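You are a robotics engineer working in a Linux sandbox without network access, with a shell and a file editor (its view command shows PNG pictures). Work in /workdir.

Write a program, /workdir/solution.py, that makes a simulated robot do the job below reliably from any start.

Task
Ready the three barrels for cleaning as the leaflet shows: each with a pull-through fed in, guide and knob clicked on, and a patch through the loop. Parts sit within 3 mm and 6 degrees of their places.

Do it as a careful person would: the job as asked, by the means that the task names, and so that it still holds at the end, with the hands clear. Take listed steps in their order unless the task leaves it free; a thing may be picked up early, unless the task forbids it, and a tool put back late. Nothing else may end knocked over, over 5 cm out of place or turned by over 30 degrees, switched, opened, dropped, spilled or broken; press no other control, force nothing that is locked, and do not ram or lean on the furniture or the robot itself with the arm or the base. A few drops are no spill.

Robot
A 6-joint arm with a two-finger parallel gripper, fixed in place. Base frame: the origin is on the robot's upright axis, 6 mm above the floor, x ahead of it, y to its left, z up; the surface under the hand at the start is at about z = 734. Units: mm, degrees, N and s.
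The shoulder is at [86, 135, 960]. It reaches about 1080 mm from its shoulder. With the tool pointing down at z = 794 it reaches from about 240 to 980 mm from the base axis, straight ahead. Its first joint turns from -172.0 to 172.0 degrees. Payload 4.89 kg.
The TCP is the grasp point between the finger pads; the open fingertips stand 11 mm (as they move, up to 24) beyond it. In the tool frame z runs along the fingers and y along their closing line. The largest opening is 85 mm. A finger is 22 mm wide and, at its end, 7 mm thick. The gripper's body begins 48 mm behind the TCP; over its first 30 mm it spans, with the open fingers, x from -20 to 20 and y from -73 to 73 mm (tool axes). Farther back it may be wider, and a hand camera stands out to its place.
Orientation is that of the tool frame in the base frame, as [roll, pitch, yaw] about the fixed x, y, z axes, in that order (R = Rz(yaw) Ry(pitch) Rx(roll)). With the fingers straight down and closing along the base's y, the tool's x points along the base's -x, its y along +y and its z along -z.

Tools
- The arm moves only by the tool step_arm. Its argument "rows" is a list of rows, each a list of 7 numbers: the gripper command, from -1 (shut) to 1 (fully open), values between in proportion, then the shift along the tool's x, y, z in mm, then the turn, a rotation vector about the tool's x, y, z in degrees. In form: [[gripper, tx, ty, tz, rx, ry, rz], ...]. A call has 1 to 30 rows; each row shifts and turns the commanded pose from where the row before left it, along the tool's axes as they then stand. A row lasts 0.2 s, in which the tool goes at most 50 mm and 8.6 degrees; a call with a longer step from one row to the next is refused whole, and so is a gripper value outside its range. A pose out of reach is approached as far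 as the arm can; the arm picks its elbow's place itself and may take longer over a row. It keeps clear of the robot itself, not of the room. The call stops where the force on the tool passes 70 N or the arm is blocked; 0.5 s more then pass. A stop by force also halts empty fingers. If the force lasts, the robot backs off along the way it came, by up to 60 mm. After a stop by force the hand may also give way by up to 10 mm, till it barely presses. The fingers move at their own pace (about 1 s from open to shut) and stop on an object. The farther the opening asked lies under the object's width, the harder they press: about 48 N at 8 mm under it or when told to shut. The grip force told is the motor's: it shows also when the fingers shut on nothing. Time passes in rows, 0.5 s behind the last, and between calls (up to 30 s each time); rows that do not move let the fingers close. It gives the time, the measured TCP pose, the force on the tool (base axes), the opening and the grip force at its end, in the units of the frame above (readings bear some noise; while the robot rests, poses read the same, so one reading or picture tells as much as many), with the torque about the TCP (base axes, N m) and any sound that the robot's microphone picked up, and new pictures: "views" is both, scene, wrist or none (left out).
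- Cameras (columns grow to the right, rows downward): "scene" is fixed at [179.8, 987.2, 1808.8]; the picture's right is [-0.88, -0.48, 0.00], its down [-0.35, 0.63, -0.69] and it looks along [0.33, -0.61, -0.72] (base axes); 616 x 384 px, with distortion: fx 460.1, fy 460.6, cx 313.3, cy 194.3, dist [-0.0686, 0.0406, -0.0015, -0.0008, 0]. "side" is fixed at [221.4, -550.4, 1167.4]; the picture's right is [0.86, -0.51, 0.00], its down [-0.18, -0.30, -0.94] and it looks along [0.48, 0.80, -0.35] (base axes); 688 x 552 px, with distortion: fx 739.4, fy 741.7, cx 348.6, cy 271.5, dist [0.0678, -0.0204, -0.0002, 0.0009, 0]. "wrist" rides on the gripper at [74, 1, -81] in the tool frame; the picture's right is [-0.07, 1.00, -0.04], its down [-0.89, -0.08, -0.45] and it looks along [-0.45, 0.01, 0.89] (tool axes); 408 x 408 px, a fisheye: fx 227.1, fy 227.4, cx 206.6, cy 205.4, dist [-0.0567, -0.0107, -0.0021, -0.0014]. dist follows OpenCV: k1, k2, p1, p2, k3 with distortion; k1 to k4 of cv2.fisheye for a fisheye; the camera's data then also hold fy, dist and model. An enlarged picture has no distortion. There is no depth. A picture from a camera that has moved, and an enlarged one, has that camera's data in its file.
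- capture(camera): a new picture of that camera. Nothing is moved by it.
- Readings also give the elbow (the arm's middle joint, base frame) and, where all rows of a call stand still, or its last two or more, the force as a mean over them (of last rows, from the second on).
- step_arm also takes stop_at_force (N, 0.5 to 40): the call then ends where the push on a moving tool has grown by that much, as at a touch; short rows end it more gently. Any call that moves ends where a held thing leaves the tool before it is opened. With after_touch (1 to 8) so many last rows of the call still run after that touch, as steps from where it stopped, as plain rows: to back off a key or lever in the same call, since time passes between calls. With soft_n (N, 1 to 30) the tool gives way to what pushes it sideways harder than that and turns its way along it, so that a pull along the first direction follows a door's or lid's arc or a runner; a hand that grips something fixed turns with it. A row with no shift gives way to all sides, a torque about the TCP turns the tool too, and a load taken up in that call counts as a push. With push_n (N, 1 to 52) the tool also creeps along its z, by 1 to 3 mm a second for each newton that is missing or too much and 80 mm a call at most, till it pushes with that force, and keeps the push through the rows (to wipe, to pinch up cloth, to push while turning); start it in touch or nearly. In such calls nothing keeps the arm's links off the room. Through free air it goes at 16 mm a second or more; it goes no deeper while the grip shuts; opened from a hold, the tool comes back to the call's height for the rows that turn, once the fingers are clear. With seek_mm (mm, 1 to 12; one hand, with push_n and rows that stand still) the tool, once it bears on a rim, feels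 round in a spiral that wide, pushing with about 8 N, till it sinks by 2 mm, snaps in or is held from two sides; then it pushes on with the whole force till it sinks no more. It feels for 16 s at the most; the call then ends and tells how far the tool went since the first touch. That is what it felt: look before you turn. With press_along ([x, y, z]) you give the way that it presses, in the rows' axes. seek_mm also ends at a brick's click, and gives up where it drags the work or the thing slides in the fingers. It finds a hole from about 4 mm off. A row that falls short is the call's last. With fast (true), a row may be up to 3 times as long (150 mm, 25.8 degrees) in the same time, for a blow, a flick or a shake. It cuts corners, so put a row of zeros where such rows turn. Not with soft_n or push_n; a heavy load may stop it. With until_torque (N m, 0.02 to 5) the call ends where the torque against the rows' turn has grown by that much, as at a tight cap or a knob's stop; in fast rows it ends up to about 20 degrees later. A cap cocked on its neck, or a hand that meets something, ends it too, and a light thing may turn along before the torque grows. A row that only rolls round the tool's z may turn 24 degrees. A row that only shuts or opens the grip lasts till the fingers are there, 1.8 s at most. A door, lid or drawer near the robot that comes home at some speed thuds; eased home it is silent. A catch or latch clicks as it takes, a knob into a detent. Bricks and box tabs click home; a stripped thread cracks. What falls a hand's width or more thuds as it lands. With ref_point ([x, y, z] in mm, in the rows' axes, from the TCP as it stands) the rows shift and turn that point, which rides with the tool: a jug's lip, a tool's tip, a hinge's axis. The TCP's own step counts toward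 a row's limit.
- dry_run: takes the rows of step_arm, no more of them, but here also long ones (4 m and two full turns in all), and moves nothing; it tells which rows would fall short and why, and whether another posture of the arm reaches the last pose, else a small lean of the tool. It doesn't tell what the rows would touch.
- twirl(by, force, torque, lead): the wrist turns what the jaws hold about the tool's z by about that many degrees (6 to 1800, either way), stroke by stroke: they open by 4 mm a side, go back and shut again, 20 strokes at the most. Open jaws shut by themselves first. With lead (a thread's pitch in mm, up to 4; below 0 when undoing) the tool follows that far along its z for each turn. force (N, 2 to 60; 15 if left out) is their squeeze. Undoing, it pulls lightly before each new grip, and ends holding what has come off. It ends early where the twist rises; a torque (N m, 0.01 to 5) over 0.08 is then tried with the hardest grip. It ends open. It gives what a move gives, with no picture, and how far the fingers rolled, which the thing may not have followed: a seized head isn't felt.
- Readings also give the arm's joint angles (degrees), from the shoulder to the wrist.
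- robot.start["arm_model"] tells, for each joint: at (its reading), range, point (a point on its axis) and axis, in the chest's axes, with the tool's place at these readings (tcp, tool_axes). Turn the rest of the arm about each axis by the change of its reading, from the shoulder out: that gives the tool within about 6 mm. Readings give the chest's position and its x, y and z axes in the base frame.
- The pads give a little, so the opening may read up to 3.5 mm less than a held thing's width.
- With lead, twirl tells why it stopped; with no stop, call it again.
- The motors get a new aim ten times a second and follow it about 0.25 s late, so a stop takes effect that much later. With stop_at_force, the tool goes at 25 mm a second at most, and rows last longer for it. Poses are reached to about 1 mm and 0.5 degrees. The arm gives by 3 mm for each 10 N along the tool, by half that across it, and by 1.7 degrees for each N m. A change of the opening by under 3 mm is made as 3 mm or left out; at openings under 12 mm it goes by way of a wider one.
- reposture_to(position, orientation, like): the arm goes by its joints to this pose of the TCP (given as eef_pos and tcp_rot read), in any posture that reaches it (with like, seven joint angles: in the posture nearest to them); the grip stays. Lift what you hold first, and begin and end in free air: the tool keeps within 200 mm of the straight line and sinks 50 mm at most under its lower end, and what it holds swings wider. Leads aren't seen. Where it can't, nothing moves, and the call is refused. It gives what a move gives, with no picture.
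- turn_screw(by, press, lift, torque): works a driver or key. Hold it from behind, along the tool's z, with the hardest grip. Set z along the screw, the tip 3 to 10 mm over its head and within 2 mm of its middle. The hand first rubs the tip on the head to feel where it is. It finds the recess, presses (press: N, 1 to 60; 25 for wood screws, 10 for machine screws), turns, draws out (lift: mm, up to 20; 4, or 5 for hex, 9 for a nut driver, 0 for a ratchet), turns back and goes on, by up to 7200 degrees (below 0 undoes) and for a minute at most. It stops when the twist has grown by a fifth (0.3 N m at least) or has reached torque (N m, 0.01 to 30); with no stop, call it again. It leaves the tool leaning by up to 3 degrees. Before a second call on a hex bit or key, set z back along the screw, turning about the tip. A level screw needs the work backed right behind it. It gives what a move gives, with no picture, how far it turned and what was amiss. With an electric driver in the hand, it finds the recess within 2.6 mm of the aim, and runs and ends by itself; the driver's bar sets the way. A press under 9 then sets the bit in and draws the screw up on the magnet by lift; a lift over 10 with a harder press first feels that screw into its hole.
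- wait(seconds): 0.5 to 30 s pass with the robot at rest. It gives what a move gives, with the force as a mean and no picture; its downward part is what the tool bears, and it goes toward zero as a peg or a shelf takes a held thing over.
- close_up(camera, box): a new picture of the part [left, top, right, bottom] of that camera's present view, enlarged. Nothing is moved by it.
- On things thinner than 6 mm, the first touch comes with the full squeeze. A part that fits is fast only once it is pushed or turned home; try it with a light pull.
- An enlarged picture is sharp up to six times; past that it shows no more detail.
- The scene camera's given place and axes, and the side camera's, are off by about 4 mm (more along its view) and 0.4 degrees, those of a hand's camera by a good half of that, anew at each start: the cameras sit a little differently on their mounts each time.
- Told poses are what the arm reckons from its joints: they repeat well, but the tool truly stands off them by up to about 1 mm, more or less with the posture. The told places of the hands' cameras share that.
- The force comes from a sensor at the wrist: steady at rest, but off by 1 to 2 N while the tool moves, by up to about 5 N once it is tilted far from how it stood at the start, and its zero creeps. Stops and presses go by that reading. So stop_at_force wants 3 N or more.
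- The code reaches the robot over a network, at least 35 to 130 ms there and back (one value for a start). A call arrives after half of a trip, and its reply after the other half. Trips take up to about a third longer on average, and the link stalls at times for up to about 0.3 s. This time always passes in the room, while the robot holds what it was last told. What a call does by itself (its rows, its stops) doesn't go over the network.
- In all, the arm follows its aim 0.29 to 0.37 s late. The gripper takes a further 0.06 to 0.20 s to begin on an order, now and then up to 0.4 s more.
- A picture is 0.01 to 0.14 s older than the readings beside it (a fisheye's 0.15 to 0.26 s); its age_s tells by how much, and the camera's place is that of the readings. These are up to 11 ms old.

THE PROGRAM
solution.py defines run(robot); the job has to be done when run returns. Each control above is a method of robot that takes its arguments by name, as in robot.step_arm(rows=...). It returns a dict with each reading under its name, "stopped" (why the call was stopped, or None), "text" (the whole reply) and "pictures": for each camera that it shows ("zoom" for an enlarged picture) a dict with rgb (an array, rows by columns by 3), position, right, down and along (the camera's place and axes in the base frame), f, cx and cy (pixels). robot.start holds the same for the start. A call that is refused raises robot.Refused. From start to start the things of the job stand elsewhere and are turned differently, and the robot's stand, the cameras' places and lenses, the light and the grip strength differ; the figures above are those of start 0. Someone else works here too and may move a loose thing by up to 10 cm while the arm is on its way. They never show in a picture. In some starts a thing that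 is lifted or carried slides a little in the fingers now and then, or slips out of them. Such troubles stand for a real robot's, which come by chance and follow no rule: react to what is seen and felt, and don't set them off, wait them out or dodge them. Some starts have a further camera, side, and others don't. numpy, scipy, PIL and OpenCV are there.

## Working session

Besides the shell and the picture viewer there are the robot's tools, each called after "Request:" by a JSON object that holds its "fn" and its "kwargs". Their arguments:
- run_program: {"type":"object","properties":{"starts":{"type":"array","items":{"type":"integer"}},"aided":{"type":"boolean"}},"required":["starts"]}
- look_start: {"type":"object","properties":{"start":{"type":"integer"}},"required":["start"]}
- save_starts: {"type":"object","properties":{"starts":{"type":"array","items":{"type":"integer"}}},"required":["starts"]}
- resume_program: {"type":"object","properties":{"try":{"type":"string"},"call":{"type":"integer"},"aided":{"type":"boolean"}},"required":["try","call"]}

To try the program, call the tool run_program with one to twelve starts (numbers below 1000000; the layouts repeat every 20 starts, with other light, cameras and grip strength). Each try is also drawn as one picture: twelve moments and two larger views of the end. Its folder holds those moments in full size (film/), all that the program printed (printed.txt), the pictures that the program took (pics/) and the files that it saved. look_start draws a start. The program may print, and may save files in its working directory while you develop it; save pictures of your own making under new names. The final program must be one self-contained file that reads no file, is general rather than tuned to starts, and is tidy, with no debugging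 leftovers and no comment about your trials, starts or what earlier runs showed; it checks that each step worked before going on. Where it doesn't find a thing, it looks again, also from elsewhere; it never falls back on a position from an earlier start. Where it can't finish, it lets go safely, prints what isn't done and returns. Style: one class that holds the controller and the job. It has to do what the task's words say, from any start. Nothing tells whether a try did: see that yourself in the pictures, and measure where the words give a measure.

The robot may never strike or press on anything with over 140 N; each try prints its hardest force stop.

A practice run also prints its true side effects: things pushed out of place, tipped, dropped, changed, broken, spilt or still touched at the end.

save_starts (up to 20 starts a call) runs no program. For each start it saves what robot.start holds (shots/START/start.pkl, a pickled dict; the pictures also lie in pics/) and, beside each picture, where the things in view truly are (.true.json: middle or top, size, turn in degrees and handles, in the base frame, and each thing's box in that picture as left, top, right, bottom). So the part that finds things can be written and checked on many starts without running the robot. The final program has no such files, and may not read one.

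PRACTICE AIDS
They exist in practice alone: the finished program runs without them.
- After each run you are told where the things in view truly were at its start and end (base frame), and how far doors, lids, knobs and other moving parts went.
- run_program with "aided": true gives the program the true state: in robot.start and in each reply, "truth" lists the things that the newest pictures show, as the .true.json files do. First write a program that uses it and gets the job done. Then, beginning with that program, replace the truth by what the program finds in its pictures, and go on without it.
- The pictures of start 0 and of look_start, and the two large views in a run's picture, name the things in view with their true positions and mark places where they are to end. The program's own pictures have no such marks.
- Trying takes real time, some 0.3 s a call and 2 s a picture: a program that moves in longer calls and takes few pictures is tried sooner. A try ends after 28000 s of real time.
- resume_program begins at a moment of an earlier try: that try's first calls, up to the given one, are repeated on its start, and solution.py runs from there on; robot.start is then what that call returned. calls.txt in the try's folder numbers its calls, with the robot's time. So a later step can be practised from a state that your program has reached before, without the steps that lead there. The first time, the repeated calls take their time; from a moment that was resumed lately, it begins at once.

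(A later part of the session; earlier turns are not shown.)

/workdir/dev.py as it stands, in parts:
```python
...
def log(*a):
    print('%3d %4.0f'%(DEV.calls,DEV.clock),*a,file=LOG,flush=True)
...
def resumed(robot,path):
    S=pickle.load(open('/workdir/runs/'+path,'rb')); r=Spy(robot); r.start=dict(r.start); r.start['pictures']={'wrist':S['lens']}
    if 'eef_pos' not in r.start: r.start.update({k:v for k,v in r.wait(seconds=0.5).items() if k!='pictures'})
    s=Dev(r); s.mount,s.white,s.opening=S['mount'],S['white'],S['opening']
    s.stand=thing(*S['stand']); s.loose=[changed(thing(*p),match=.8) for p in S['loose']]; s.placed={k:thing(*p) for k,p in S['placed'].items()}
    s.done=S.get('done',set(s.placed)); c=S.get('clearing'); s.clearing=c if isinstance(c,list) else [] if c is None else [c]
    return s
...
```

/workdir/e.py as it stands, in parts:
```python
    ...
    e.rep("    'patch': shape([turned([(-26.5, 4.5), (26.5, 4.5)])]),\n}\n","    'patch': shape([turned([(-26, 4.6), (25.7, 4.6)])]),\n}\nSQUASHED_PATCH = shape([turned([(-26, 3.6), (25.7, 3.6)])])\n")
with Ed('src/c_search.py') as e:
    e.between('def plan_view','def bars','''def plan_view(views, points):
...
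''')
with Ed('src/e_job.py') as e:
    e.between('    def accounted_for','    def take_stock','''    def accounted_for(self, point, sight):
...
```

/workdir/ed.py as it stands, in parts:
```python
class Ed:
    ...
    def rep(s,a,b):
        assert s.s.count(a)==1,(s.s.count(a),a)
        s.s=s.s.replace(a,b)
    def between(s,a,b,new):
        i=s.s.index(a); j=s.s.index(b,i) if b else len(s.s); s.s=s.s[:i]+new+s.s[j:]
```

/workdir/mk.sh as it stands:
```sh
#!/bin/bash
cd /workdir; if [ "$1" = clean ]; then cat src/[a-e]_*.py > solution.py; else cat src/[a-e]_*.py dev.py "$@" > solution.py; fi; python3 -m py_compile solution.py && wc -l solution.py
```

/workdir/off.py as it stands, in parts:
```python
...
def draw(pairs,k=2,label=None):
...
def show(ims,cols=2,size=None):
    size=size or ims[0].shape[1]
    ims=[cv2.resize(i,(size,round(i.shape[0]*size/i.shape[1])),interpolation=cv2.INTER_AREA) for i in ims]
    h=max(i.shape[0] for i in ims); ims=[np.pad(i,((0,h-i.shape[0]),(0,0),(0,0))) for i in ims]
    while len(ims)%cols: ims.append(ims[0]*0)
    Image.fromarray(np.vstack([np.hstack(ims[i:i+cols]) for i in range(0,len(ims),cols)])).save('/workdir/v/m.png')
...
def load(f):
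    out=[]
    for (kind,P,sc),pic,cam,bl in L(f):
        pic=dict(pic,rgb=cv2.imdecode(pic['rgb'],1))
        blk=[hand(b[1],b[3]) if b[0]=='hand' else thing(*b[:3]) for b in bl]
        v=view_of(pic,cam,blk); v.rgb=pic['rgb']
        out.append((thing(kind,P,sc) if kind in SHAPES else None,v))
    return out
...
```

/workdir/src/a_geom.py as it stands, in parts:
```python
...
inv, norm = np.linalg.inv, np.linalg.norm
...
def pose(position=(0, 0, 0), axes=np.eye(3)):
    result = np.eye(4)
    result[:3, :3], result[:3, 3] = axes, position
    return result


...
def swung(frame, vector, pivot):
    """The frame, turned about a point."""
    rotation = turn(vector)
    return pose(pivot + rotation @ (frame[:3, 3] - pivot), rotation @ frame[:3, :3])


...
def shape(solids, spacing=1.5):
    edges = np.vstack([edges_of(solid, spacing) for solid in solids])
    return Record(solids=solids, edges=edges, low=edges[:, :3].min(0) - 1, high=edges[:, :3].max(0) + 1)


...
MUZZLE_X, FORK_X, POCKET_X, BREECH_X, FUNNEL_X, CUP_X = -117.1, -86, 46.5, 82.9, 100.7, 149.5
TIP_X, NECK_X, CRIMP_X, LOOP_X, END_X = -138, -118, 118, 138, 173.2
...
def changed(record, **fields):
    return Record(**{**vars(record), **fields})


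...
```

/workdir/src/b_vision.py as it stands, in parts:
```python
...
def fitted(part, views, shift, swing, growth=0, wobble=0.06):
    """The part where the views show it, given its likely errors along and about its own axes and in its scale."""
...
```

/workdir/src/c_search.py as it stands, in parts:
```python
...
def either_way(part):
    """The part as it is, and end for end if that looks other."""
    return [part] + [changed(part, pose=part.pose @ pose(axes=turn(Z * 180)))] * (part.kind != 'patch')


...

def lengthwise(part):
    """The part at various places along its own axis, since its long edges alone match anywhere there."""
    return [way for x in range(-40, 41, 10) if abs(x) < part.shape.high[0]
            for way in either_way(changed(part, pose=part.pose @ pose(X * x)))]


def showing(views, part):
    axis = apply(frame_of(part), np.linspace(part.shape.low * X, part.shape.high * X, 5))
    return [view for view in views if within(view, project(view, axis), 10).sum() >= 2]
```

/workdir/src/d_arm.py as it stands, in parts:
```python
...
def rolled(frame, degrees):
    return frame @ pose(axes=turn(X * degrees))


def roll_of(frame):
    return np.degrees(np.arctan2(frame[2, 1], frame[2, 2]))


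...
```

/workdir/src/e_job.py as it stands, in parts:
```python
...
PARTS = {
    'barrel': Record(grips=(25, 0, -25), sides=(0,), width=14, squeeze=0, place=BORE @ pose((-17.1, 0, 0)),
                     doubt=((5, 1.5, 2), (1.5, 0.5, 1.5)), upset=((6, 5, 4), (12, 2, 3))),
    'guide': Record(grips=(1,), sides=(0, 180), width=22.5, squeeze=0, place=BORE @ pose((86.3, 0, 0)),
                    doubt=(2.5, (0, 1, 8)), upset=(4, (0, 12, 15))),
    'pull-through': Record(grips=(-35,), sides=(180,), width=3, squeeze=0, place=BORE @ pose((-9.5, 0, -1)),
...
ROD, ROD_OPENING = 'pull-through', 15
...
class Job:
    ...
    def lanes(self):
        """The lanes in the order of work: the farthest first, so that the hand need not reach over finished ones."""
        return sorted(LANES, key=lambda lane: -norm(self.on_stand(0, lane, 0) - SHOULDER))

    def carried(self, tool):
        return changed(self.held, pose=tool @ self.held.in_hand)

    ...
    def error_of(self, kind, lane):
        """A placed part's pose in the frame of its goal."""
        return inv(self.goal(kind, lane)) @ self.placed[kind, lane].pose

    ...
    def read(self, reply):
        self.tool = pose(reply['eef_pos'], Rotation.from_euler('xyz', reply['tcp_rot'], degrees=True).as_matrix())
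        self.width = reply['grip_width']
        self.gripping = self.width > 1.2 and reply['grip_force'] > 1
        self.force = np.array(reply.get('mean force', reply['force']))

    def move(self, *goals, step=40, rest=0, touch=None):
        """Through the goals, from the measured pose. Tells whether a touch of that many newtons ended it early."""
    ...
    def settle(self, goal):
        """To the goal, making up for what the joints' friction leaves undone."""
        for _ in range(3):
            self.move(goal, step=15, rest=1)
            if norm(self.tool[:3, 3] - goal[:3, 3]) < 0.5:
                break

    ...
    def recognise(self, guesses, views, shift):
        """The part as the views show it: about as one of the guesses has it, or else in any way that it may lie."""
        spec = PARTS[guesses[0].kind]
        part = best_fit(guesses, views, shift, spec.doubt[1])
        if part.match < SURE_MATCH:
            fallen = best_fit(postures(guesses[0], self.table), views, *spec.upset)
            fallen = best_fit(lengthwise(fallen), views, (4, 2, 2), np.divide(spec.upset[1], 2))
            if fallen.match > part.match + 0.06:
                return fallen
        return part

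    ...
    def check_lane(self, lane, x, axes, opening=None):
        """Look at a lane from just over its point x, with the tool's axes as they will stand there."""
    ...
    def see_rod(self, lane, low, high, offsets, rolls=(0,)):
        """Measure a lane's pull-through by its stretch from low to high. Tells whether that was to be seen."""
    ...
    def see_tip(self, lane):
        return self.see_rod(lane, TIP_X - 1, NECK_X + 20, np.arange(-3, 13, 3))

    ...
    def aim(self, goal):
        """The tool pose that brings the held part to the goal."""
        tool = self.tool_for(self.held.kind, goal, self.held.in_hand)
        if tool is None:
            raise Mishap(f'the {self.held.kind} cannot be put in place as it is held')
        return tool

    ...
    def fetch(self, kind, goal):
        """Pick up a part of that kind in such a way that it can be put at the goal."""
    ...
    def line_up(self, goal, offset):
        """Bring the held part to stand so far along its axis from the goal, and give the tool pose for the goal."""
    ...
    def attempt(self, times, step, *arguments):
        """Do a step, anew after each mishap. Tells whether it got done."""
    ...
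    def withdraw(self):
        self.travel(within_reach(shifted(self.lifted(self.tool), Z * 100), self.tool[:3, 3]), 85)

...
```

```bash
cd /workdir && cat > x.py <<'E'
def main(robot):
    s=resumed(robot,'035_start47/state97.pkl'); s.opening=0
    s.attempt(6,s.install,'barrel',s.lanes()[-1]); s.withdraw()
E
./mk.sh x.py
```

```text
1559 solution.py
```

Request:
{"fn": "resume_program", "kwargs": {"try": "035_start47", "call": 114, "aided": true}}

```text
start 47: the program ran to its end; ended at 383 s after 126 calls; force stops 0; side effects: none; picture: runs/041_start47/film.png
truly, at the start (base frame, mm): cleaning stand middle [792.0, 200.0, 767.0], turned -98.0 degrees; pistol barrel middle [693.0, 515.0, 766.0], turned -101.0 degrees; pull-through middle [570.0, 216.0, 766.0], turned 173.0 degrees; rolled patch middle [569.0, -44.0, 777.0], turned 18.0 degrees; pistol barrel middle [743.0, 505.0, 766.0], turned -101.0 degrees; pull-through middle [599.0, 212.0, 766.0], turned 173.0 degrees; rolled patch middle [551.0, -58.0, 777.0], turned -71.0 degrees; pistol barrel middle [793.0, 495.0, 766.0], turned -101.0 degrees; pull-through middle [629.0, 208.0, 766.0], turned -7.0 degrees; rolled patch middle [549.0, -99.0, 777.0], turned 18.0 degrees; bore guide middle [734.0, -81.0, 761.0], turned -87.0 degrees; pull knob middle [610.0, 576.0, 762.0], turned 180.0 degrees; bore guide middle [788.0, -77.0, 761.0], turned -87.0 degrees; pull knob middle [611.0, 519.0, 763.0], turned 73.0 degrees; bore guide middle [842.0, -74.0, 761.0], turned -87.0 degrees; pull knob middle [612.0, 462.0, 762.0], turned 180.0 degrees
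truly, at the end (base frame, mm): cleaning stand middle [792.0, 200.0, 767.0], turned -98.0 degrees; pistol barrel middle [844.0, 210.0, 782.0], turned -98.0 degrees; pull-through middle [570.0, 216.0, 766.0], turned 173.0 degrees; rolled patch middle [569.0, -44.0, 777.0], turned 18.0 degrees; pistol barrel middle [794.0, 217.0, 782.0], turned -98.0 degrees; pull-through middle [599.0, 212.0, 766.0], turned 173.0 degrees; rolled patch middle [551.0, -58.0, 777.0], turned -71.0 degrees; pistol barrel middle [743.0, 225.0, 782.0], turned -98.0 degrees; pull-through middle [629.0, 208.0, 766.0], turned -7.0 degrees; rolled patch middle [549.0, -99.0, 777.0], turned 18.0 degrees; bore guide middle [734.0, -81.0, 761.0], turned -87.0 degrees; pull knob middle [610.0, 576.0, 763.0], turned 177.0 degrees; bore guide middle [788.0, -77.0, 761.0], turned -87.0 degrees; pull knob middle [609.0, 519.0, 763.0], turned 73.0 degrees; bore guide middle [842.0, -74.0, 761.0], turned -87.0 degrees; pull knob middle [609.0, 462.0, 763.0], turned 6.0 degrees
20 the fingers missed the barrel
44 stopped in row 9: the held thing left the tool; the commanded pose is now the measured one
calls 126 pics 56 real 242 cpu 68
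```

```bash
cd /workdir && cut -c1-190 runs/041_start47/log.txt; sed -n '1,30p' runs/041_start47/moves.txt | cut -c1-140
```

```text
  0    0 ===== barrel -52.9
 12  177 inspect barrel [790.5 495.8 762.3] 0.57/112 by [-0.4 -3.3 -5.7] [77.9 11.4  4.4] err [ 1.2 -0.2 -3.7] d001_ins
 12  177  grasp [-24.1   0.   19.1] tilt 39 j6 -63 room 10.0 open 26 back 1.0 roll 79 -> 0  0.1s
 20  200 MISHAP the fingers missed the barrel
 21  202 ===== barrel -52.9
 34  226 inspect barrel [805.5 496.2 760.1] 0.80/112 by [ -0.6   0.7 -15.2] [-169.3    2.3   -3.6] err [ 0.7  0.6 -1.8] d002_ins
 34  226  no grasp for roll -91 -> 0  0.0s
 34  226  no grasp for roll -91 -> 45  0.0s
 34  226  grasp [-24.1   0.   18.2] tilt 9 j6 -66 room 10.0 open 26 back 0.0 roll -91 -> -45  0.0s
 41  246  held 0.79  w 12.9 [ 0.4 -0.2 -0.1] [ 0.6 -0.1  0.2] err [ 0.1  0.6 -1.6] d003_held
 44  251    STOP stopped in row 9: the held thing left the tool; the commande of 10 [-1.0, 0.3, 0.2]
 44  251     heard: thud [-1.0, 0.3, 0.2]
 44  251 MISHAP stopped in row 9: the held thing left the tool; the commanded pose is now the measured one
 45  253 ===== barrel -52.9
 57  276 inspect barrel [699.9 201.1 763.7] -0.45/112 by [37.8  6.3 10.3] [   3.4 -110.   139. ] err [-91.6 -16.2 -22.4] d004_ins
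 59  289 stock barrel [716.2 323.1 751.8] 0.79
 65  299 inspect barrel [715.8 323.  750.7] 0.75/2 by [ 0.1  1.  -0.4] [-1.9  0.9 -1.4] err [ 0.1  0.1 -1.6] d005_ins
 65  299  no grasp for roll -87 -> 0  0.0s
 65  299  no grasp for roll -87 -> 45  0.0s
 65  299  grasp [-24.1   0.   18.2] tilt 9 j6 -62 room 0.6 open 26 back 0.0 roll -87 -> -45  0.3s
 72  310  held 0.76  w 13.3 [ 0.1 -0.1  0. ] [-2.   0.   0.1] err [ 0.4  0.1 -1.6] d006_held
 76  316  lane True 0.72 0.41 0.30 [-0.   0.8  0. ] [0.  0.  0.1] d007_lane
 78  318  held 0.82  w 13.3 [ 0.1 -0.   0.4] [0.  0.3 0.1] err [ 0.4 -0.5 -1.1] d008_held
 80  321  held 0.77  w 13.3 [ 0.1 -0.1 -0.1] [-0.4  0.   0.2] err [ 0.8 -0.8 -0.6] d009_held
 84  325  held 0.76  w 13.3 [ 0.1  0.1 -0.2] [-0.3 -0.   0. ] err [ 1.2 -0.1 -0.2] d010_held
 93  337 inspect barrel [747.2 223.8 786. ] 0.84/2 by [-0.2  0.6 -1.1] [-2.5 -0.2 -0.1] err [-0.3  0.1 -1.3] d011_ins
 93  337  grasp [-24.1   0.   18.2] tilt 27 j6 -81 room 6.5 open 26 back 0.0 roll -47 -> 0  0.0s
102  353  held 0.79  w 13.6 [ 0.1 -0.2  0. ] [ 0.4 -0.1  0.2] err [-0.6  0.1 -0.9] d012_held
106  358  lane True 0.83 0.45 0.40 [ 0.3 -0.6  0. ] [ 0.   0.  -0.1] d013_lane
108  360  held 0.82  w 13.6 [-0.1  0.  -0.6] [-0.  -0.6 -0. ] err [ 0.2 -0.6 -1.3] d014_held
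110  363  held 0.84  w 13.6 [-0.1  0.1 -0.3] [-0.2 -0.4 -0.1] err [ 0.8 -0.  -1. ] d015_held
116  370  held 0.82  w 13.6 [ 0.1  0.3 -0.2] [-0.9 -0.  -0.2] err [ 0.7 -0.9 -0.7] d016_held
125  381 inspect barrel [743.3 224.7 785.3] 0.85/2 by [-0.7 -0.4  0. ] [-0.3  0.1 -0.1] err [ 0.3 -0.3 -1.5] d017_ins
125  381 AT barrel -52.9 [-0.7 -0.4  0. ] [-0.3  0.1 -0.1]
1 [789.5, 476.9, 889.7] [-179.9, -0.1, -96.0] F [-0.25, 0.01, 0.38] M [0.0, -0.09, 0.02] w 84.7 0.1 6 
4 [777.4, 502.1, 890.5] [-180.0, 0.0, 164.2] F [-0.12, -0.21, 0.15] M [0.03, -0.05, 0.01] w 84.7 0.0 15 
7 [774.8, 493.1, 889.8] [179.9, 0.0, -171.2] F [0.03, 0.4, 0.28] M [-0.09, 0.05, 0.02] w 84.7 0.0 6 
10 [797.7, 477.1, 889.2] [179.8, 0.1, -71.1] F [-0.19, 0.4, 0.17] M [-0.1, -0.02, 0.04] w 84.7 0.0 15 
13 [737.4, 466.8, 853.9] [-141.0, 5.2, -91.2] F [-0.85, 0.43, 0.11] M [-0.06, -0.13, -0.01] w 25.5 0.1 13 
16 [777.5, 470.7, 778.0] [-141.8, 5.9, -91.3] F [-2.1, 0.3, 3.6] M [-0.12, -0.08, -0.03] w 25.8 0.0 13 8
17 [777.6, 470.5, 777.8] [-141.8, 6.0, -90.9] F [-2.5, -0.2, 6.6] M [-0.11, -0.22, -0.03] w 25.8 0.1 2 
18 [777.6, 470.5, 777.7] [-141.7, 6.0, -91.0] F [-3.1, -0.1, 8.5] M [-0.15, -0.23, -0.06] w 26.5 0.9 2 
19 [777.7, 470.5, 777.6] [-141.6, 6.1, -90.9] F [-3.3, 1.8, 10.0] M [-0.14, -0.22, -0.06] w 26.5 1.6 2 
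20 [778.1, 469.6, 772.8] [-142.3, 6.0, -90.9] F [-1.16, 0.64, 6.52] M [-0.1, -0.11, -0.04] w 0.0 39.8 3 
21 [778.1, 469.6, 772.8] [-142.3, 6.0, -90.9] F [-0.63, 0.78, 2.79] M [-0.08, -0.13, -0.02] w 0.0 40.1 3 
22 [777.9, 469.4, 843.9] [-142.4, 6.0, -90.9] F [-0.9, 0.6, -1.0] M [-0.06, -0.19, -0.03] w 0.0 40.1 3 
23 [786.4, 477.9, 884.8] [179.9, -0.1, -95.7] F [-0.27, -0.04, 0.28] M [-0.02, -0.01, 0.02] w 85.3 0.1 11 
26 [774.2, 503.2, 883.7] [-179.9, -0.2, 164.0] F [0.26, -0.06, 0.3] M [0.0, 0.0, 0.01] w 85.3 0.0 15 
29 [778.1, 495.7, 879.5] [179.8, 0.1, -171.1] F [-0.18, -0.09, 0.28] M [0.0, -0.05, 0.02] w 85.3 0.0 6 
32 [800.9, 478.4, 879.4] [-180.0, 0.1, -70.9] F [-0.34, 0.4, 0.19] M [-0.11, -0.06, 0.02] w 85.3 0.1 15 
35 [813.1, 462.1, 848.7] [173.4, 6.4, -93.8] F [-0.24, 0.39, 0.21] M [-0.06, -0.06, 0.02] w 25.2 0.2 10 
38 [805.9, 470.3, 775.6] [173.8, 6.6, -94.2] F [0.0, 0.2, 0.5] M [-0.05, -0.03, 0.03] w 25.2 0.1 11 8
39 [805.9, 470.2, 775.5] [173.8, 6.6, -94.2] F [-0.2, 0.3, 0.6] M [-0.07, -0.07, 0.03] w 25.2 0.0 2 
40 [804.9, 469.7, 774.2] [173.9, 6.5, -93.8] F [0.26, 0.17, 0.24] M [-0.04, -0.01, 0.03] w 12.9 54.6 3 
42 [805.5, 470.2, 800.0] [173.9, 6.5, -93.7] F [0.3, 0.3, -3.2] M [-0.03, 0.02, 0.01] w 12.9 55.0 4 
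43 [805.6, 469.9, 853.6] [173.8, 6.5, -93.7] F [-0.2, 0.4, -2.6] M [-0.08, -0.05, -0.02] w 12.9 54.4 3 
44 [678.7, 216.6, 854.1] [-141.7, -1.0, -95.5] F [-1.0, 0.3, 0.2] M [-0.05, -0.08, 0.01] w 0.0 40.6 10 
45 [679.0, 216.8, 854.3] [-141.8, -1.2, -95.5] F [-0.86, 0.72, 0.07] M [-0.14, -0.05, -0.06] w 0.0 41.2 3 
46 [683.2, 223.7, 882.1] [180.0, 0.0, -109.4] F [-0.29, -0.01, -0.2] M [0.02, -0.09, -0.01] w 84.7 0.0 12 
49 [677.5, 250.0, 882.1] [179.9, 0.0, 150.8] F [-0.01, -0.34, 0.39] M [0.05, -0.02, 0.02] w 84.7 0.0 15 
52 [673.4, 243.5, 882.5] [179.8, 0.0, 176.0] F [0.2, 0.13, 0.24] M [-0.04, 0.0, 0.0] w 84.7 0.0 6 
55 [691.9, 221.3, 882.3] [179.9, 0.0, -84.4] F [-0.42, 0.49, 0.18] M [-0.12, -0.07, 0.05] w 84.7 0.0 15 
58 [722.3, 241.9, 1073.8] [-180.0, 0.3, -179.8] F [-0.23, -0.12, 0.22] M [-0.02, 0.01, 0.02] w 84.7 0.1 14 
60 [699.9, 332.4, 874.2] [-179.8, 0.1, 156.1] F [0.39, 0.53, 0.23] M [0.02, 0.02, 0.02] w 84.7 0.1 8 
```

```bash
cd /workdir && cat > t.py <<'E'
exec(open('off.py').read())
pr=load('runs/041_start47/d001_ins.pkl'); part=pr[0][0]; views=[v for _,v in pr]
spec=PARTS['barrel']
for r in range(0,360,30):
    p=fitted(changed(part,pose=rolled(part.pose,r)),views,*spec.upset)
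    print(r,'%.2f'%p.match,p.pose[:3,3],roll_of(p.pose),p.pose[2,0])
show(draw(pr,1),4)
E
python3 t.py
```

```text
0 0.65 [789.88 495.68 763.65] 73.16878946126887 -0.10538465754843329
30 0.57 [798.51 495.74 761.99] 115.52524052574955 -0.10568189376222334
60 0.45 [789.98 496.04 759.42] 140.83077330753665 -0.10559829117691058
90 0.49 [789.89 495.86 763.7 ] 164.87705260477185 -0.10795470693779481
120 0.58 [798.53 495.8  762.56] -160.29423290933795 -0.0988216396693868
150 0.81 [798.59 495.89 761.71] -107.36010824113565 -0.10731059608448551
180 0.81 [798.61 495.89 761.67] -107.29114894668427 -0.10750213036227135
210 0.60 [798.45 495.79 762.05] -80.78604457941609 -0.10437924101846276
240 0.56 [797.84 495.22 763.85] -31.82246636273172 -0.08852049091982139
270 0.61 [798.32 495.8  762.21] -21.587611931490297 -0.10176157008917659
300 0.57 [798.49 495.72 761.98] 23.8277833356458 -0.10697157610654813
330 0.64 [789.85 495.69 763.75] 73.08067009870572 -0.10636568777547283
```

View /workdir/v/m.png

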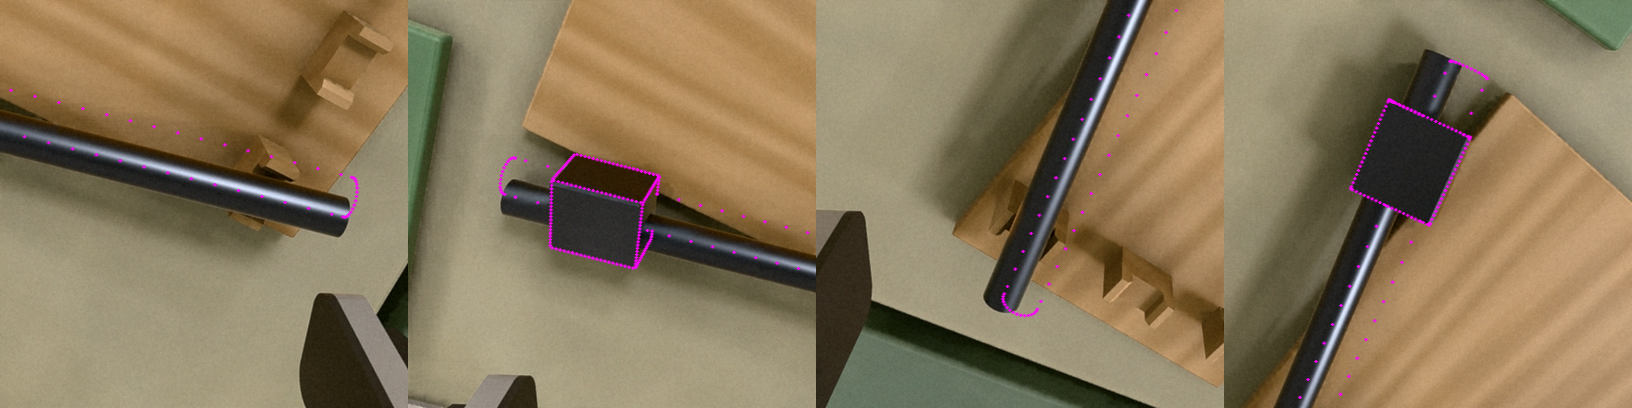

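```bash
cd /workdir && cat > e1.py <<'E'
from ed import Ed
with Ed('src/c_search.py') as e:
    e.between('def lengthwise(part):','def showing(','''def lookalikes(part):
    """The poses that share many edges with that of the part: upside down, along its own axis, and end for end."""
    upside_down = swung(np.eye(4), X * 180, (part.shape.low + part.shape.high) / 2)
    changes = [upside_down] + [pose(X * x) for x in range(-40, 41, 10) if abs(x) < part.shape.high[0]]
    return [way for change in changes for way in either_way(changed(part, pose=part.pose @ change))]


''')
with Ed('src/e_job.py') as e:
    e.rep('lengthwise(fallen)','lookalikes(fallen)')
E
python3 e1.py; cat ed.py; grep -n "lookalikes" -A6 src/c_search.py | head -20; grep -n "=====\| tip \| neck \|MISHAP\|STOP\|heard" runs/035_start40/log.txt | sed -n '/===== knob/,$p' | cut -c1-130 | head -60
```

```text
class Ed:
    def __init__(s,f): s.f='/workdir/'+f; s.s=open(s.f).read()
    def __enter__(s): return s
    def __exit__(s,t,*a):
        if t is None: open(s.f,'w').write(s.s)
    def rep(s,a,b):
        assert s.s.count(a)==1,(s.s.count(a),a)
        s.s=s.s.replace(a,b)
    def between(s,a,b,new):
        i=s.s.index(a); j=s.s.index(b,i) if b else len(s.s); s.s=s.s[:i]+new+s.s[j:]
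128:def lookalikes(part):
129-    """The poses that share many edges with that of the part: upside down, along its own axis, and end for end."""
130-    upside_down = swung(np.eye(4), X * 180, (part.shape.low + part.shape.high) / 2)
131-    changes = [upside_down] + [pose(X * x) for x in range(-40, 41, 10) if abs(x) < part.shape.high[0]]
132-    return [way for change in changes for way in either_way(changed(part, pose=part.pose @ change))]
133-
134-
132:495  702 ===== knob 52.9
137:511  731  tip True 0.75 [-1.   0.9 -0. ] roll 0 err [ 0.8 -0.5 -0.6] knob [-13.7   0.7  68.5] d091_rod
140:521  748  neck 9.9 err [-0.4 -0.5 -2.8] knob [-1.6  1.1 -1.7] [-2 -2 -2  0  0  0  5 10 11 12 12 10 12 12 13 14] d094_neck
142:527  755  neck 9.7 err [ 0.8 -1.7 -0.8]  [-2  0  0  0  0  0  6  5  5  5  7  8  9  9  9 10] d096_neck
144:536  770     heard: snap [0.4, -0.7, 5.5]
146:543  777  neck 9.1 err [-0.3 -1.8 -0.8]  [-2  0  0  0  0  0  8  8  8 11 11 11 11 11 11 11] d098_neck
150:547  782 ===== knob 0
155:563  811  tip True 0.85 [-0.2  0.8  0. ] roll 0 err [-0.1 -0.6 -0.6] knob [-13.    0.5  70. ] d104_rod
158:572  826  neck 1.5 err [ 2.2 11.  -1.8] knob [-2.   1.4 -1.6] [-2 -2 10 10 10 10  3  0 11 11 10  8  9 12 12 14] d107_neck
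159:575  833  neck 1.3 err [ 2.1 10.8 -1.8] knob [-1.3  0.8 -2.4] [-2 -2 11 11 11 11  0 11 11 11  9  8 13 13 15 14] d108_neck
160:578  840  neck 1.0 err [ 2.1 10.5 -1.8] knob [-1.4  1.2 -2.2] [-2 -2 11 11 11 10  0  4 11 11  9  7 12 12 14 14] d109_neck
161:580  841  tip True 0.79 [20.4  1.3 -0. ] roll 0 err [ 0.8 -0.8 -1.5] knob [-19.2   1.3  -0.2] d110_rod
162:580  841 MISHAP the tip does not go into the knob
163:585  855    STOP stopped in row 8: the force on the tool changed by as much a of 9 [0.7, -0.1, 0.7]
172:619  912  tip True 0.85 [ 0.6  0.7 -0. ] roll -0 err [-0.4 -0.3 -0.6] knob [-13.2  -0.1  68.7] d118_rod
175:629  928  neck 2.4 err [ 2.3 12.9 -1.8] knob [-2.1  0.5 -1.8] [-2 -2 -2 11 10  8  0  0 10 10  9  8 10 12 13 14] d121_neck
176:632  935  neck 2.3 err [ 2.3 12.8 -1.8] knob [-1.5  0.9 -2.8] [-2 -2 -1 10 10  8  0 10 10 11  9  7 12 12 15 14] d122_neck
177:635  942  neck 2.0 err [ 2.2 12.5 -1.8] knob [-1.8  0.6 -2.2] [-2 -2  4 10 10  8  0  0 10 11  8  7 11 12 13 14] d123_neck
178:637  943  tip True 0.76 [20.7  0.6 -0. ] roll -0 err [-0.   0.1 -1.4] knob [-19.4   0.8  -0. ] d124_rod
179:637  943 MISHAP the tip does not go into the knob
180:642  956    STOP stopped in row 7: the force on the tool changed by as much a of 9 [1.0, -0.4, 0.5]
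189:674 1011  tip True 0.84 [-0.3  0.1  0. ] roll -0 err [ 0.2 -0.2 -0.6] knob [-13.4   0.8  69.1] d132_rod
192:682 1026  neck 1.1 err [ 2.  10.7 -1.8] knob [-1.5  0.  -1.7] [-2 -2 11 11 11 10  0  6 10  9  7  7 12 12 14 14] d135_neck
193:685 1032  neck 1.0 err [ 2.  10.6 -1.8] knob [-1.4  0.3 -2. ] [-2 -2 11 11 11 11  0  6 10 10  8  7 12 12 15 14] d136_neck
194:688 1039  neck 0.5 err [ 1.9 10.1 -1.8] knob [-1.   0.3 -3.1] [-2 -1 10 10 10 10  0 10 11  9  7  7 12 12 14 14] d137_neck
195:690 1040  tip True 0.77 [20.6  0.1 -0. ] roll -0 err [-0.5 -0.6 -1.5] knob [-19.1  -0.8   0.4] d138_rod
196:690 1040 MISHAP the tip does not go into the knob
197:695 1054    STOP stopped in row 8: the force on the tool changed by as much a of 9 [0.9, -0.5, 0.5]
207:738 1124  tip True 0.83 [-0.4  0.1  0. ] roll 0 err [ 0.2  0.  -0.6] knob [-14.    1.4  68.5] d147_rod
210:748 1140  neck 10.1 err [ 0.  -0.3 -5.8] knob [-1.   0.2 -2.7] [-2 -2 -2 -2  0  0  2 11 12 12 11 10 12 12 14 14] d150_neck
212:754 1148  neck 8.3 err [-0.4 -0.9 -0.8]  [-2  0  0  0  0  1 11 11 11 11 11 13 13 13 13 13] d152_neck
218:771 1173  neck 10.6 err [ 0.  -0.6 -0.8]  [-2  0  0  0  0  0  0  9  9  9  8  8 10 11 11 12] d157_neck
220:780 1188     heard: snap [1.1, -1.2, 6.6]
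222:787 1194  neck 11.2 err [ 0.5 -0.4 -0.8]  [-2  0  0  0  0  0  0  7  8  8 10 10 10 10 10 10] d159_neck
227:805 1218 ===== knob -52.9
232:823 1248  tip True 0.86 [-0.6 -0.5 -0. ] roll 0 err [-0.8  0.5 -0.6] knob [-12.8   0.9  68.4] d166_rod
235:833 1265  neck 1.4 err [ 2.6 11.2 -1.8] knob [-1.1 -0.3 -1.7] [-2 -2 11 11 11 11  6 11 11 10  8  7 12 12 14 14] d169_neck
236:836 1272  neck 1.2 err [ 2.6 11.  -1.8] knob [-1.5 -0.6 -2. ] [-2 -2 11 11 11 11  0  5 11 10  7  7 12 12 14 14] d170_neck
237:839 1278  neck 0.8 err [ 2.5 10.6 -1.8] knob [-1.5 -0.1 -2.6] [-2 -2 11 11 11 11  0  6 11 10  8  7 12 12 14 14] d171_neck
238:841 1280  tip True 0.75 [20.8 -0.8  0. ] roll 0 err [-0.8 -0.4 -1.4] knob [-18.4  -1.2  -0.4] d172_rod
239:841 1280 MISHAP the tip does not go into the knob
240:846 1293    STOP stopped in row 8: the force on the tool changed by as much a of 9 [1.2, -0.7, 0.3]
252:910 1388  tip True 0.85 [ 0.7 -0.6  0. ] roll 0 err [-0.1  0.4 -0.6] knob [-14.4  -0.1  69.2] d183_rod
255:920 1405  neck 2.3 err [ 2.9 12.3 -1.8] knob [-1.6 -0.4 -2. ] [-2 -2 -2 10 10 10  0  7 10 11  8  7 12 12 14 13] d186_neck
256:923 1411  neck 2.2 err [ 2.9 12.2 -1.8] knob [-1.7 -0.2 -1.9] [-2 -2 -1 10 10 10  0  1 10 11  9  6 11 11 13 13] d187_neck
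257:926 1418  neck 1.9 err [ 2.8 11.9 -1.8] knob [-1.3 -0.4 -2.4] [-2 -2  6 11 11 11 -1  9 11 11  9  7 12 12 14 14] d188_neck
258:928 1419  tip True 0.79 [20.7 -0.2  0. ] roll 0 err [-0.1 -0.2 -1.4] knob [-19.2  -1.    0.3] d189_rod
259:928 1419 MISHAP the tip does not go into the knob
260:933 1432    STOP stopped in row 7: the force on the tool changed by as much a of 8 [1.0, -0.6, -0.1]
270:979 1506  tip True 0.85 [ 1.   0.6 -0. ] roll 0 err [ 0.2 -0.4 -0.6] knob [-13.2  -0.4  69.9] d198_rod
273:987 1521  neck 2.6 err [ 2.2 11.4 -1.8] knob [-0.9  0.9 -1.7] [-2 -2 -2 11 11 10 11 11 11 11 10  7 13 13 15 14] d201_neck
274:990 1527  neck 2.5 err [ 3.2 12.3 -1.8] knob [-2.2  1.4 -1.8] [-2 -2 -2 11 10 10  6 -1 10 11 10 10  7 12 12 14] d202_neck
275:993 1534  neck 1.9 err [ 3.1 11.7 -1.8] knob [-1.8  0.6 -2.5] [-2 -2  6 11 11 11 -1  0 10 11  9  7 11 12 14 14] d203_neck
276:995 1535  tip True 0.80 [20.7  0.   0. ] roll 0 err [ 0.3 -0.4 -1.4] knob [-19.5   0.8  -0.8] d204_rod
277:995 1535 MISHAP the tip does not go into the knob
278:1000 1548    STOP stopped in row 7: the force on the tool changed by as much a of 8 [0.9, -0.2, -0.3]
287:1031 1602  tip True 0.84 [ 0.9 -0.  -0. ] roll -0 err [-0.1 -0.1 -0.6] knob [-13.7   0.6  69. ] d212_rod
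290:1041 1619  neck 2.8 err [ 2.5 12.6 -1.8] knob [-1.6  0.4 -1.5] [-2 -2 -2 10 10 10  0  0 10 11  8  7 12 12 14 14] d215_neck
291:1044 1626  neck 2.1 err [ 2.3 11.9 -1.8] knob [-1.6 -0.  -2.3] [-2 -2  1 11 11 10 -1 -1 10 11  8  7 11 11 14 14] d216_neck
292:1047 1632  neck 1.9 err [ 2.3 11.7 -1.8] knob [-1.4  0.6 -2. ] [-2 -2  6 11 11 10 -1 -1 10 11  9  7 12 12 14 14] d217_neck
```

```bash
cd /workdir && for d in runs/035*; do echo -n "$d: "; sed -n '/===== knob/,/===== patch/p' $d/log.txt | awk '/===== knob/{printf "\n   |"} / tip /&&!/knob \[-1[89]/{printf " tip"} / neck /{printf " n%s",$4} /knob depth/{printf " D%s",$5} /snap/{printf " SNAP"} /MISHAP/{printf " X"}' | tr -d '\n' | cut -c1-420; echo; done; grep -n "^5\(6[89]\|7[0-9]\) " runs/035_start40/moves.txt | cut -c1-130
```

```text
runs/035_start40:    | tip n9.9 n9.7 D11.6 SNAP n9.1 D13.8   | tip n1.5 n1.3 n1.0 tip X tip n2.4 n2.3 n2.0 tip X tip n1.1 n1.0 n0.5 tip X tip n10.1 n8.3 D10.7 n10.6 D10.6 SNAP n11.2 D13.9   | tip n1.4 n1.2 n0.8 tip X tip n2.3 n2.2 n1.9 tip X tip n2.6 n2.5 n1.9 tip X tip n2.8 n2.1 n1.9 tip X tip n2.6 n2.1 n1.9 tip X tip n10.6 n8.6 D11.5 SNAP n8.2 D13.9

runs/035_start41:    | tip n9.6 n9.0 D11.4 SNAP n8.5 D13.8   | tip n10.1 n9.8 D11.9 SNAP n9.1 D13.9

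runs/035_start42:    | tip n10.0 n10.4 D12.0 SNAP n8.7 D13.9   | tip n11.4 n11.8 D12.2 SNAP n10.5 D13.9   | tip n0.8 n0.5 n0.3 tip X tip n11.2 n10.5 D12.2 SNAP n9.1 D14.1

runs/035_start43:    | tip n10.3 n9.7 D12.1 SNAP n9.0 D14.0   | tip n10.0 n9.6 D11.9 SNAP n8.4 D14.1   | tip n9.9 n10.0 D11.7 SNAP n9.3 D13.9

runs/035_start44: 
runs/035_start45:    | tip n10.9 n10.9 D12.1 SNAP n10.1 D14.0   | tip n10.7 n10.9 D12.1 SNAP n9.7 D14.0   | tip n11.2 n11.4 D12.3 SNAP n10.3 D14.0

runs/035_start46:    | tip n11.1 n11.8 D12.0 SNAP n9.5 D13.9   | tip n1.4 n0.9 n0.8 tip X tip n2.2 n1.8 n1.5 tip X tip n10.9 n10.1 D12.3 SNAP n8.0 D14.0   | tip n10.8 n10.6 D12.1 SNAP n10.3 D13.9

runs/035_start47:    | tip n9.5 n9.4 D11.9 SNAP n7.7 D14.1   | tip n10.4 n10.3 D12.0 SNAP n10.3 D14.0

runs/035_start48:    | tip n10.1 n9.7 D11.4 SNAP n9.1 D13.9   | tip n10.1 n9.5 D11.6 SNAP n9.0 D14.2   | tip n3.2 n2.7 n2.4 tip X tip n2.4 n2.0 n1.8 tip X tip n2.1 n1.6 n1.5 tip X tip n2.3 n2.1 n1.6 tip X tip n2.6 n2.3 n1.7 tip X tip n2.0 n1.8 n1.5 tip X

runs/035_start49:    | tip n8.8 n8.8 D11.5 SNAP n9.3 D14.0   | tip n9.7 n9.5 D11.4 SNAP n8.3 D14.0   | tip n0.7 n0.7 n0.1 tip tip X tip n10.4 n8.6 D11.8 SNAP n7.9 D14.0

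375:568 [791.1, 323.6, 793.0] [179.8, -0.9, -103.3] F [0.7, 0.2, -0.2] M [-0.04, 0.1, 0.01] w 21.6 2 
376:569 [790.6, 323.4, 792.6] [-180.0, -0.5, -103.3] F [1.0, 0.0, 0.0] M [-0.01, 0.15, 0.01] w 21.6 2 
377:570 [783.8, 295.6, 792.8] [-179.5, -0.7, -103.3] F [0.77, 0.2, -0.52] M [-0.03, 0.09, 0.01] w 21.6 22 4
378:571 [788.1, 308.8, 791.7] [-179.8, -7.9, -103.3] F [0.82, -0.46, -0.29] M [-0.01, 0.07, -0.02] w 21.6 14 
379:573 [783.8, 295.3, 793.0] [180.0, -0.8, -103.2] F [0.53, 0.0, -0.14] M [-0.03, 0.07, 0.0] w 21.6 12 4
380:574 [787.4, 308.7, 790.9] [-179.6, -9.5, -103.3] F [0.71, -0.33, -0.4] M [0.03, 0.1, -0.01] w 21.6 14 
381:576 [784.1, 295.6, 793.1] [-179.9, -0.7, -103.2] F [0.66, 0.11, -0.27] M [-0.04, 0.06, 0.0] w 21.6 12 4
382:577 [787.9, 309.1, 791.1] [-179.5, -10.6, -103.3] F [0.9, 0.03, -0.14] M [-0.01, 0.12, -0.01] w 21.6 14 
383:579 [791.4, 323.3, 793.0] [-179.9, -0.6, -103.3] F [0.8, -0.4, -0.1] M [0.05, 0.1, 0.02] w 21.6 3 
```

```bash
cd /workdir && cat > x.py <<'E'
def main(robot):
    s=resumed(robot,'035_start40/state547.pkl'); lane=0
    s.fetch('knob',s.goal('knob',lane))
    s.check_lane(lane, MUZZLE_X, s.aim(s.goal('knob', lane))[:3, :3]); s.see_tip(lane)
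    y0=s.error_of(ROD, lane)[1, 3]
    goal = s.goal('knob', lane) @ pose((0, y0, 0))
    grip = inv(goal) @ s.line_up(goal, -19)
    at=lambda x,y,z: goal@pose((x,y,z))@grip
    def tip():
        s.see_rod(lane, TIP_X - 1, NECK_X + 20, np.arange(-3, 7, 1.5)); return s.error_of(ROD,lane)[0,3]
    a=tip()
    for y,z in [(0,-1.6),(0,-0.6),(0,-1.1),(0,-2.1),(0,-2.6),(0,-1.6),(0,0.2),(0,0.8),(0,-1.6),(.6,-1.6),(-.6,-1.6),(0,-1.6),(1.2,-1.6),(-1.2,-1.6),(0,-1.6),(.6,-.8),(-.6,-.8),(0,-1.6),(0,-3.2)]:
        s.settle(at(a-16,y,z)); s.move(at(a-7.5,y,z),step=1.5,rest=2)
        k=(inv(goal)@s.carried(s.tool).pose)@(16,0,0,1)
        s.move(at(a-18,y,z),step=3,rest=2)
        b=tip(); log('PROBE',y,z,'mouth',k[1:3],'rod %.1f -> %.1f'%(a,b),'y %.1f'%(s.error_of(ROD,lane)[1,3]-y0)); 
        if b-a<1.5 and b>3:
            s.move(at(min(b+2,12),y,z),step=1.5,rest=2)
            canted = swung(grip, -Y * 8, X * 9)
            s.move(*(goal @ pose((x,y,z)) @ canted for x in (min(b+1,11), -2)), step=1.5, rest=3)
            s.move(at(-2,y,z),at(-19,y,z),step=2,rest=2)
            s.see_rod(lane, TIP_X - 1, NECK_X + 20, np.arange(-b-6, 5, 2)); b=s.error_of(ROD,lane)[0,3]; log('PROBE drag',b)
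        a=b
        if a>19: break
E
./mk.sh x.py
```

```text
1581 solution.py
```

Request:
{"fn": "resume_program", "kwargs": {"try": "035_start40", "call": 547, "aided": true}}

```text
start 40: the program ran to its end; ended at 866 s after 60 calls; force stops 0; side effects: pt knob1 is still touched; picture: runs/042_start40/film.png
truly, at the start (base frame, mm): cleaning stand middle [753.0, 162.0, 758.0], turned -103.0 degrees; pistol barrel middle [667.0, 471.0, 757.0], turned -86.0 degrees; pull-through middle [557.0, 161.0, 757.0], turned 1.0 degrees; rolled patch middle [569.0, -37.0, 768.0], turned -85.0 degrees; pistol barrel middle [710.0, 472.0, 757.0], turned -92.0 degrees; pull-through middle [585.0, 161.0, 757.0], turned -179.0 degrees; rolled patch middle [588.0, -94.0, 768.0], turned 24.0 degrees; pistol barrel middle [772.0, 492.0, 757.0], turned -84.0 degrees; pull-through middle [616.0, 162.0, 757.0], turned 1.0 degrees; rolled patch middle [611.0, -144.0, 768.0], turned 24.0 degrees; bore guide middle [657.0, -105.0, 753.0], turned -81.0 degrees; pull knob middle [578.0, 480.0, 754.0], turned 124.0 degrees; bore guide middle [707.0, -97.0, 753.0], turned -81.0 degrees; pull knob middle [569.0, 423.0, 754.0], turned 170.0 degrees; bore guide middle [757.0, -89.0, 753.0], turned -81.0 degrees; pull knob middle [561.0, 366.0, 754.0], turned 170.0 degrees
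truly, at the end (base frame, mm): cleaning stand middle [753.0, 163.0, 758.0], turned -103.0 degrees; pistol barrel middle [807.0, 168.0, 774.0], turned -103.0 degrees; pull-through middle [802.0, 144.0, 777.0], turned -12.0 degrees; rolled patch middle [569.0, -37.0, 768.0], turned -85.0 degrees; pistol barrel middle [757.0, 179.0, 774.0], turned -103.0 degrees; pull-through middle [747.0, 136.0, 778.0], turned 167.0 degrees; rolled patch middle [588.0, -94.0, 768.0], turned 24.0 degrees; pistol barrel middle [706.0, 191.0, 774.0], turned -102.0 degrees; pull-through middle [701.0, 167.0, 777.0], turned 167.0 degrees; rolled patch middle [666.0, 491.0, 768.0], turned 21.0 degrees; bore guide middle [785.0, 71.0, 779.0], turned 174.0 degrees; pull knob middle [579.0, 480.0, 754.0], turned 168.0 degrees; bore guide middle [735.0, 81.0, 779.0], turned -145.0 degrees; pull knob middle [786.0, 306.0, 776.0], turned 2.0 degrees; bore guide middle [685.0, 93.0, 779.0], turned -75.0 degrees; pull knob middle [836.0, 293.0, 777.0], turned 141.0 degrees
calls 60 pics 16 real 97 cpu 5
```

```bash
cd /workdir && grep "PROBE\|Error\|MISH" runs/042_start40/log.txt | cut -c1-150
```

```text
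 29  825 PROBE 0 -1.6 mouth [ 0.2 -1.7] rod -0.5 -> 3.0 y -0.2
 35  833 PROBE 0 -0.6 mouth [ 1.  -0.4] rod 3.0 -> 5.6 y -0.0
 41  841 PROBE 0 -1.1 mouth [-0.1 -1.2] rod 5.6 -> 7.4 y -0.2
 45  846 PROBE 0 -2.1 mouth [-0.5 -1.5] rod 7.4 -> 10.3 y -0.3
 51  854 PROBE 0 -2.6 mouth [-0.1 -1.9] rod 10.3 -> 14.5 y -0.1
 56  860 PROBE 0 -1.6 mouth [ 0.2 -1.5] rod 14.5 -> 18.0 y -0.4
 60  866 PROBE 0 0.2 mouth [-0.9  0.4] rod 18.0 -> 19.7 y -0.5
```

```bash
cd /workdir && python3 - <<'E'
import re
s=open('x.py').read()
s=re.sub(r"for y,z in \[.*\]:","for y,z in [(0,.3),(0,.8),(0,0),(0,1.4),(0,.4),(0,-.4),(0,.4),(0,2),(0,.4),(.7,.4),(-.7,.4),(0,.4),(1.3,.4),(-1.3,.4),(0,.4),(0,-1)]:",s)
s=s.replace("'mouth',k[1:3]","'mouth',k[1:3],'depth %.1f'%(k[0]-b-2.5*s.scale)")
open('x.py','w').write(s)
E
./mk.sh x.py
```

```text
1581 solution.py
```

Request:
{"fn": "resume_program", "kwargs": {"try": "035_start40", "call": 547, "aided": true}}

```text
start 40: the program ran to its end; ended at 889 s after 70 calls; force stops 0; side effects: pt knob1 is still touched; picture: runs/043_start40/film.png
truly, at the start (base frame, mm): cleaning stand middle [753.0, 162.0, 758.0], turned -103.0 degrees; pistol barrel middle [667.0, 471.0, 757.0], turned -86.0 degrees; pull-through middle [557.0, 161.0, 757.0], turned 1.0 degrees; rolled patch middle [569.0, -37.0, 768.0], turned -85.0 degrees; pistol barrel middle [710.0, 472.0, 757.0], turned -92.0 degrees; pull-through middle [585.0, 161.0, 757.0], turned -179.0 degrees; rolled patch middle [588.0, -94.0, 768.0], turned 24.0 degrees; pistol barrel middle [772.0, 492.0, 757.0], turned -84.0 degrees; pull-through middle [616.0, 162.0, 757.0], turned 1.0 degrees; rolled patch middle [611.0, -144.0, 768.0], turned 24.0 degrees; bore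 guide middle [657.0, -105.0, 753.0], turned -81.0 degrees; pull knob middle [578.0, 480.0, 754.0], turned 124.0 degrees; bore guide middle [707.0, -97.0, 753.0], turned -81.0 degrees; pull knob middle [569.0, 423.0, 754.0], turned 170.0 degrees; bore guide middle [757.0, -89.0, 753.0], turned -81.0 degrees; pull knob middle [561.0, 366.0, 754.0], turned 170.0 degrees
truly, at the end (base frame, mm): cleaning stand middle [753.0, 163.0, 758.0], turned -103.0 degrees; pistol barrel middle [807.0, 168.0, 774.0], turned -103.0 degrees; pull-through middle [802.0, 144.0, 777.0], turned -12.0 degrees; rolled patch middle [569.0, -37.0, 768.0], turned -85.0 degrees; pistol barrel middle [757.0, 180.0, 774.0], turned -103.0 degrees; pull-through middle [747.0, 134.0, 778.0], turned 167.0 degrees; rolled patch middle [588.0, -94.0, 768.0], turned 24.0 degrees; pistol barrel middle [706.0, 191.0, 774.0], turned -102.0 degrees; pull-through middle [701.0, 167.0, 777.0], turned 167.0 degrees; rolled patch middle [666.0, 491.0, 768.0], turned 21.0 degrees; bore guide middle [785.0, 71.0, 779.0], turned 174.0 degrees; pull knob middle [578.0, 480.0, 754.0], turned 163.0 degrees; bore guide middle [735.0, 82.0, 779.0], turned -145.0 degrees; pull knob middle [791.0, 324.0, 776.0], turned -2.0 degrees; bore guide middle [685.0, 93.0, 779.0], turned -75.0 degrees; pull knob middle [836.0, 293.0, 777.0], turned 141.0 degrees
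calls 70 pics 18 real 118 cpu 5
```

```bash
cd /workdir && grep "PROBE\|Error\|MISH" runs/043_start40/log.txt | cut -c1-150
```

```text
 28  824 PROBE 0 0.3 mouth [ 0.7 -0.1] depth 4.3 rod -0.3 -> 1.1 y 0.2
 34  832 PROBE 0 0.8 mouth [-0.3  0.7] depth 5.8 rod 1.1 -> 1.3 y -0.3
 40  839 PROBE 0 0 mouth [0.4 0.6] depth 5.6 rod 1.3 -> 1.7 y 0.2
 44  845 PROBE 0 1.4 mouth [0.3 1.1] depth 5.1 rod 1.7 -> 3.1 y 0.3
 48  855 PROBE drag 8.084795591256182
 54  863 PROBE 0 0.4 mouth [ 0.4 -0.4] depth 0.8 rod 8.1 -> 13.7 y 0.0
 60  871 PROBE 0 -0.4 mouth [-0.2  0.1] depth 4.3 rod 13.7 -> 15.3 y -0.3
 66  878 PROBE 0 0.4 mouth [-0.   0.7] depth 4.7 rod 15.3 -> 16.7 y -0.1
 70  889 PROBE drag 21.525378877535502
```

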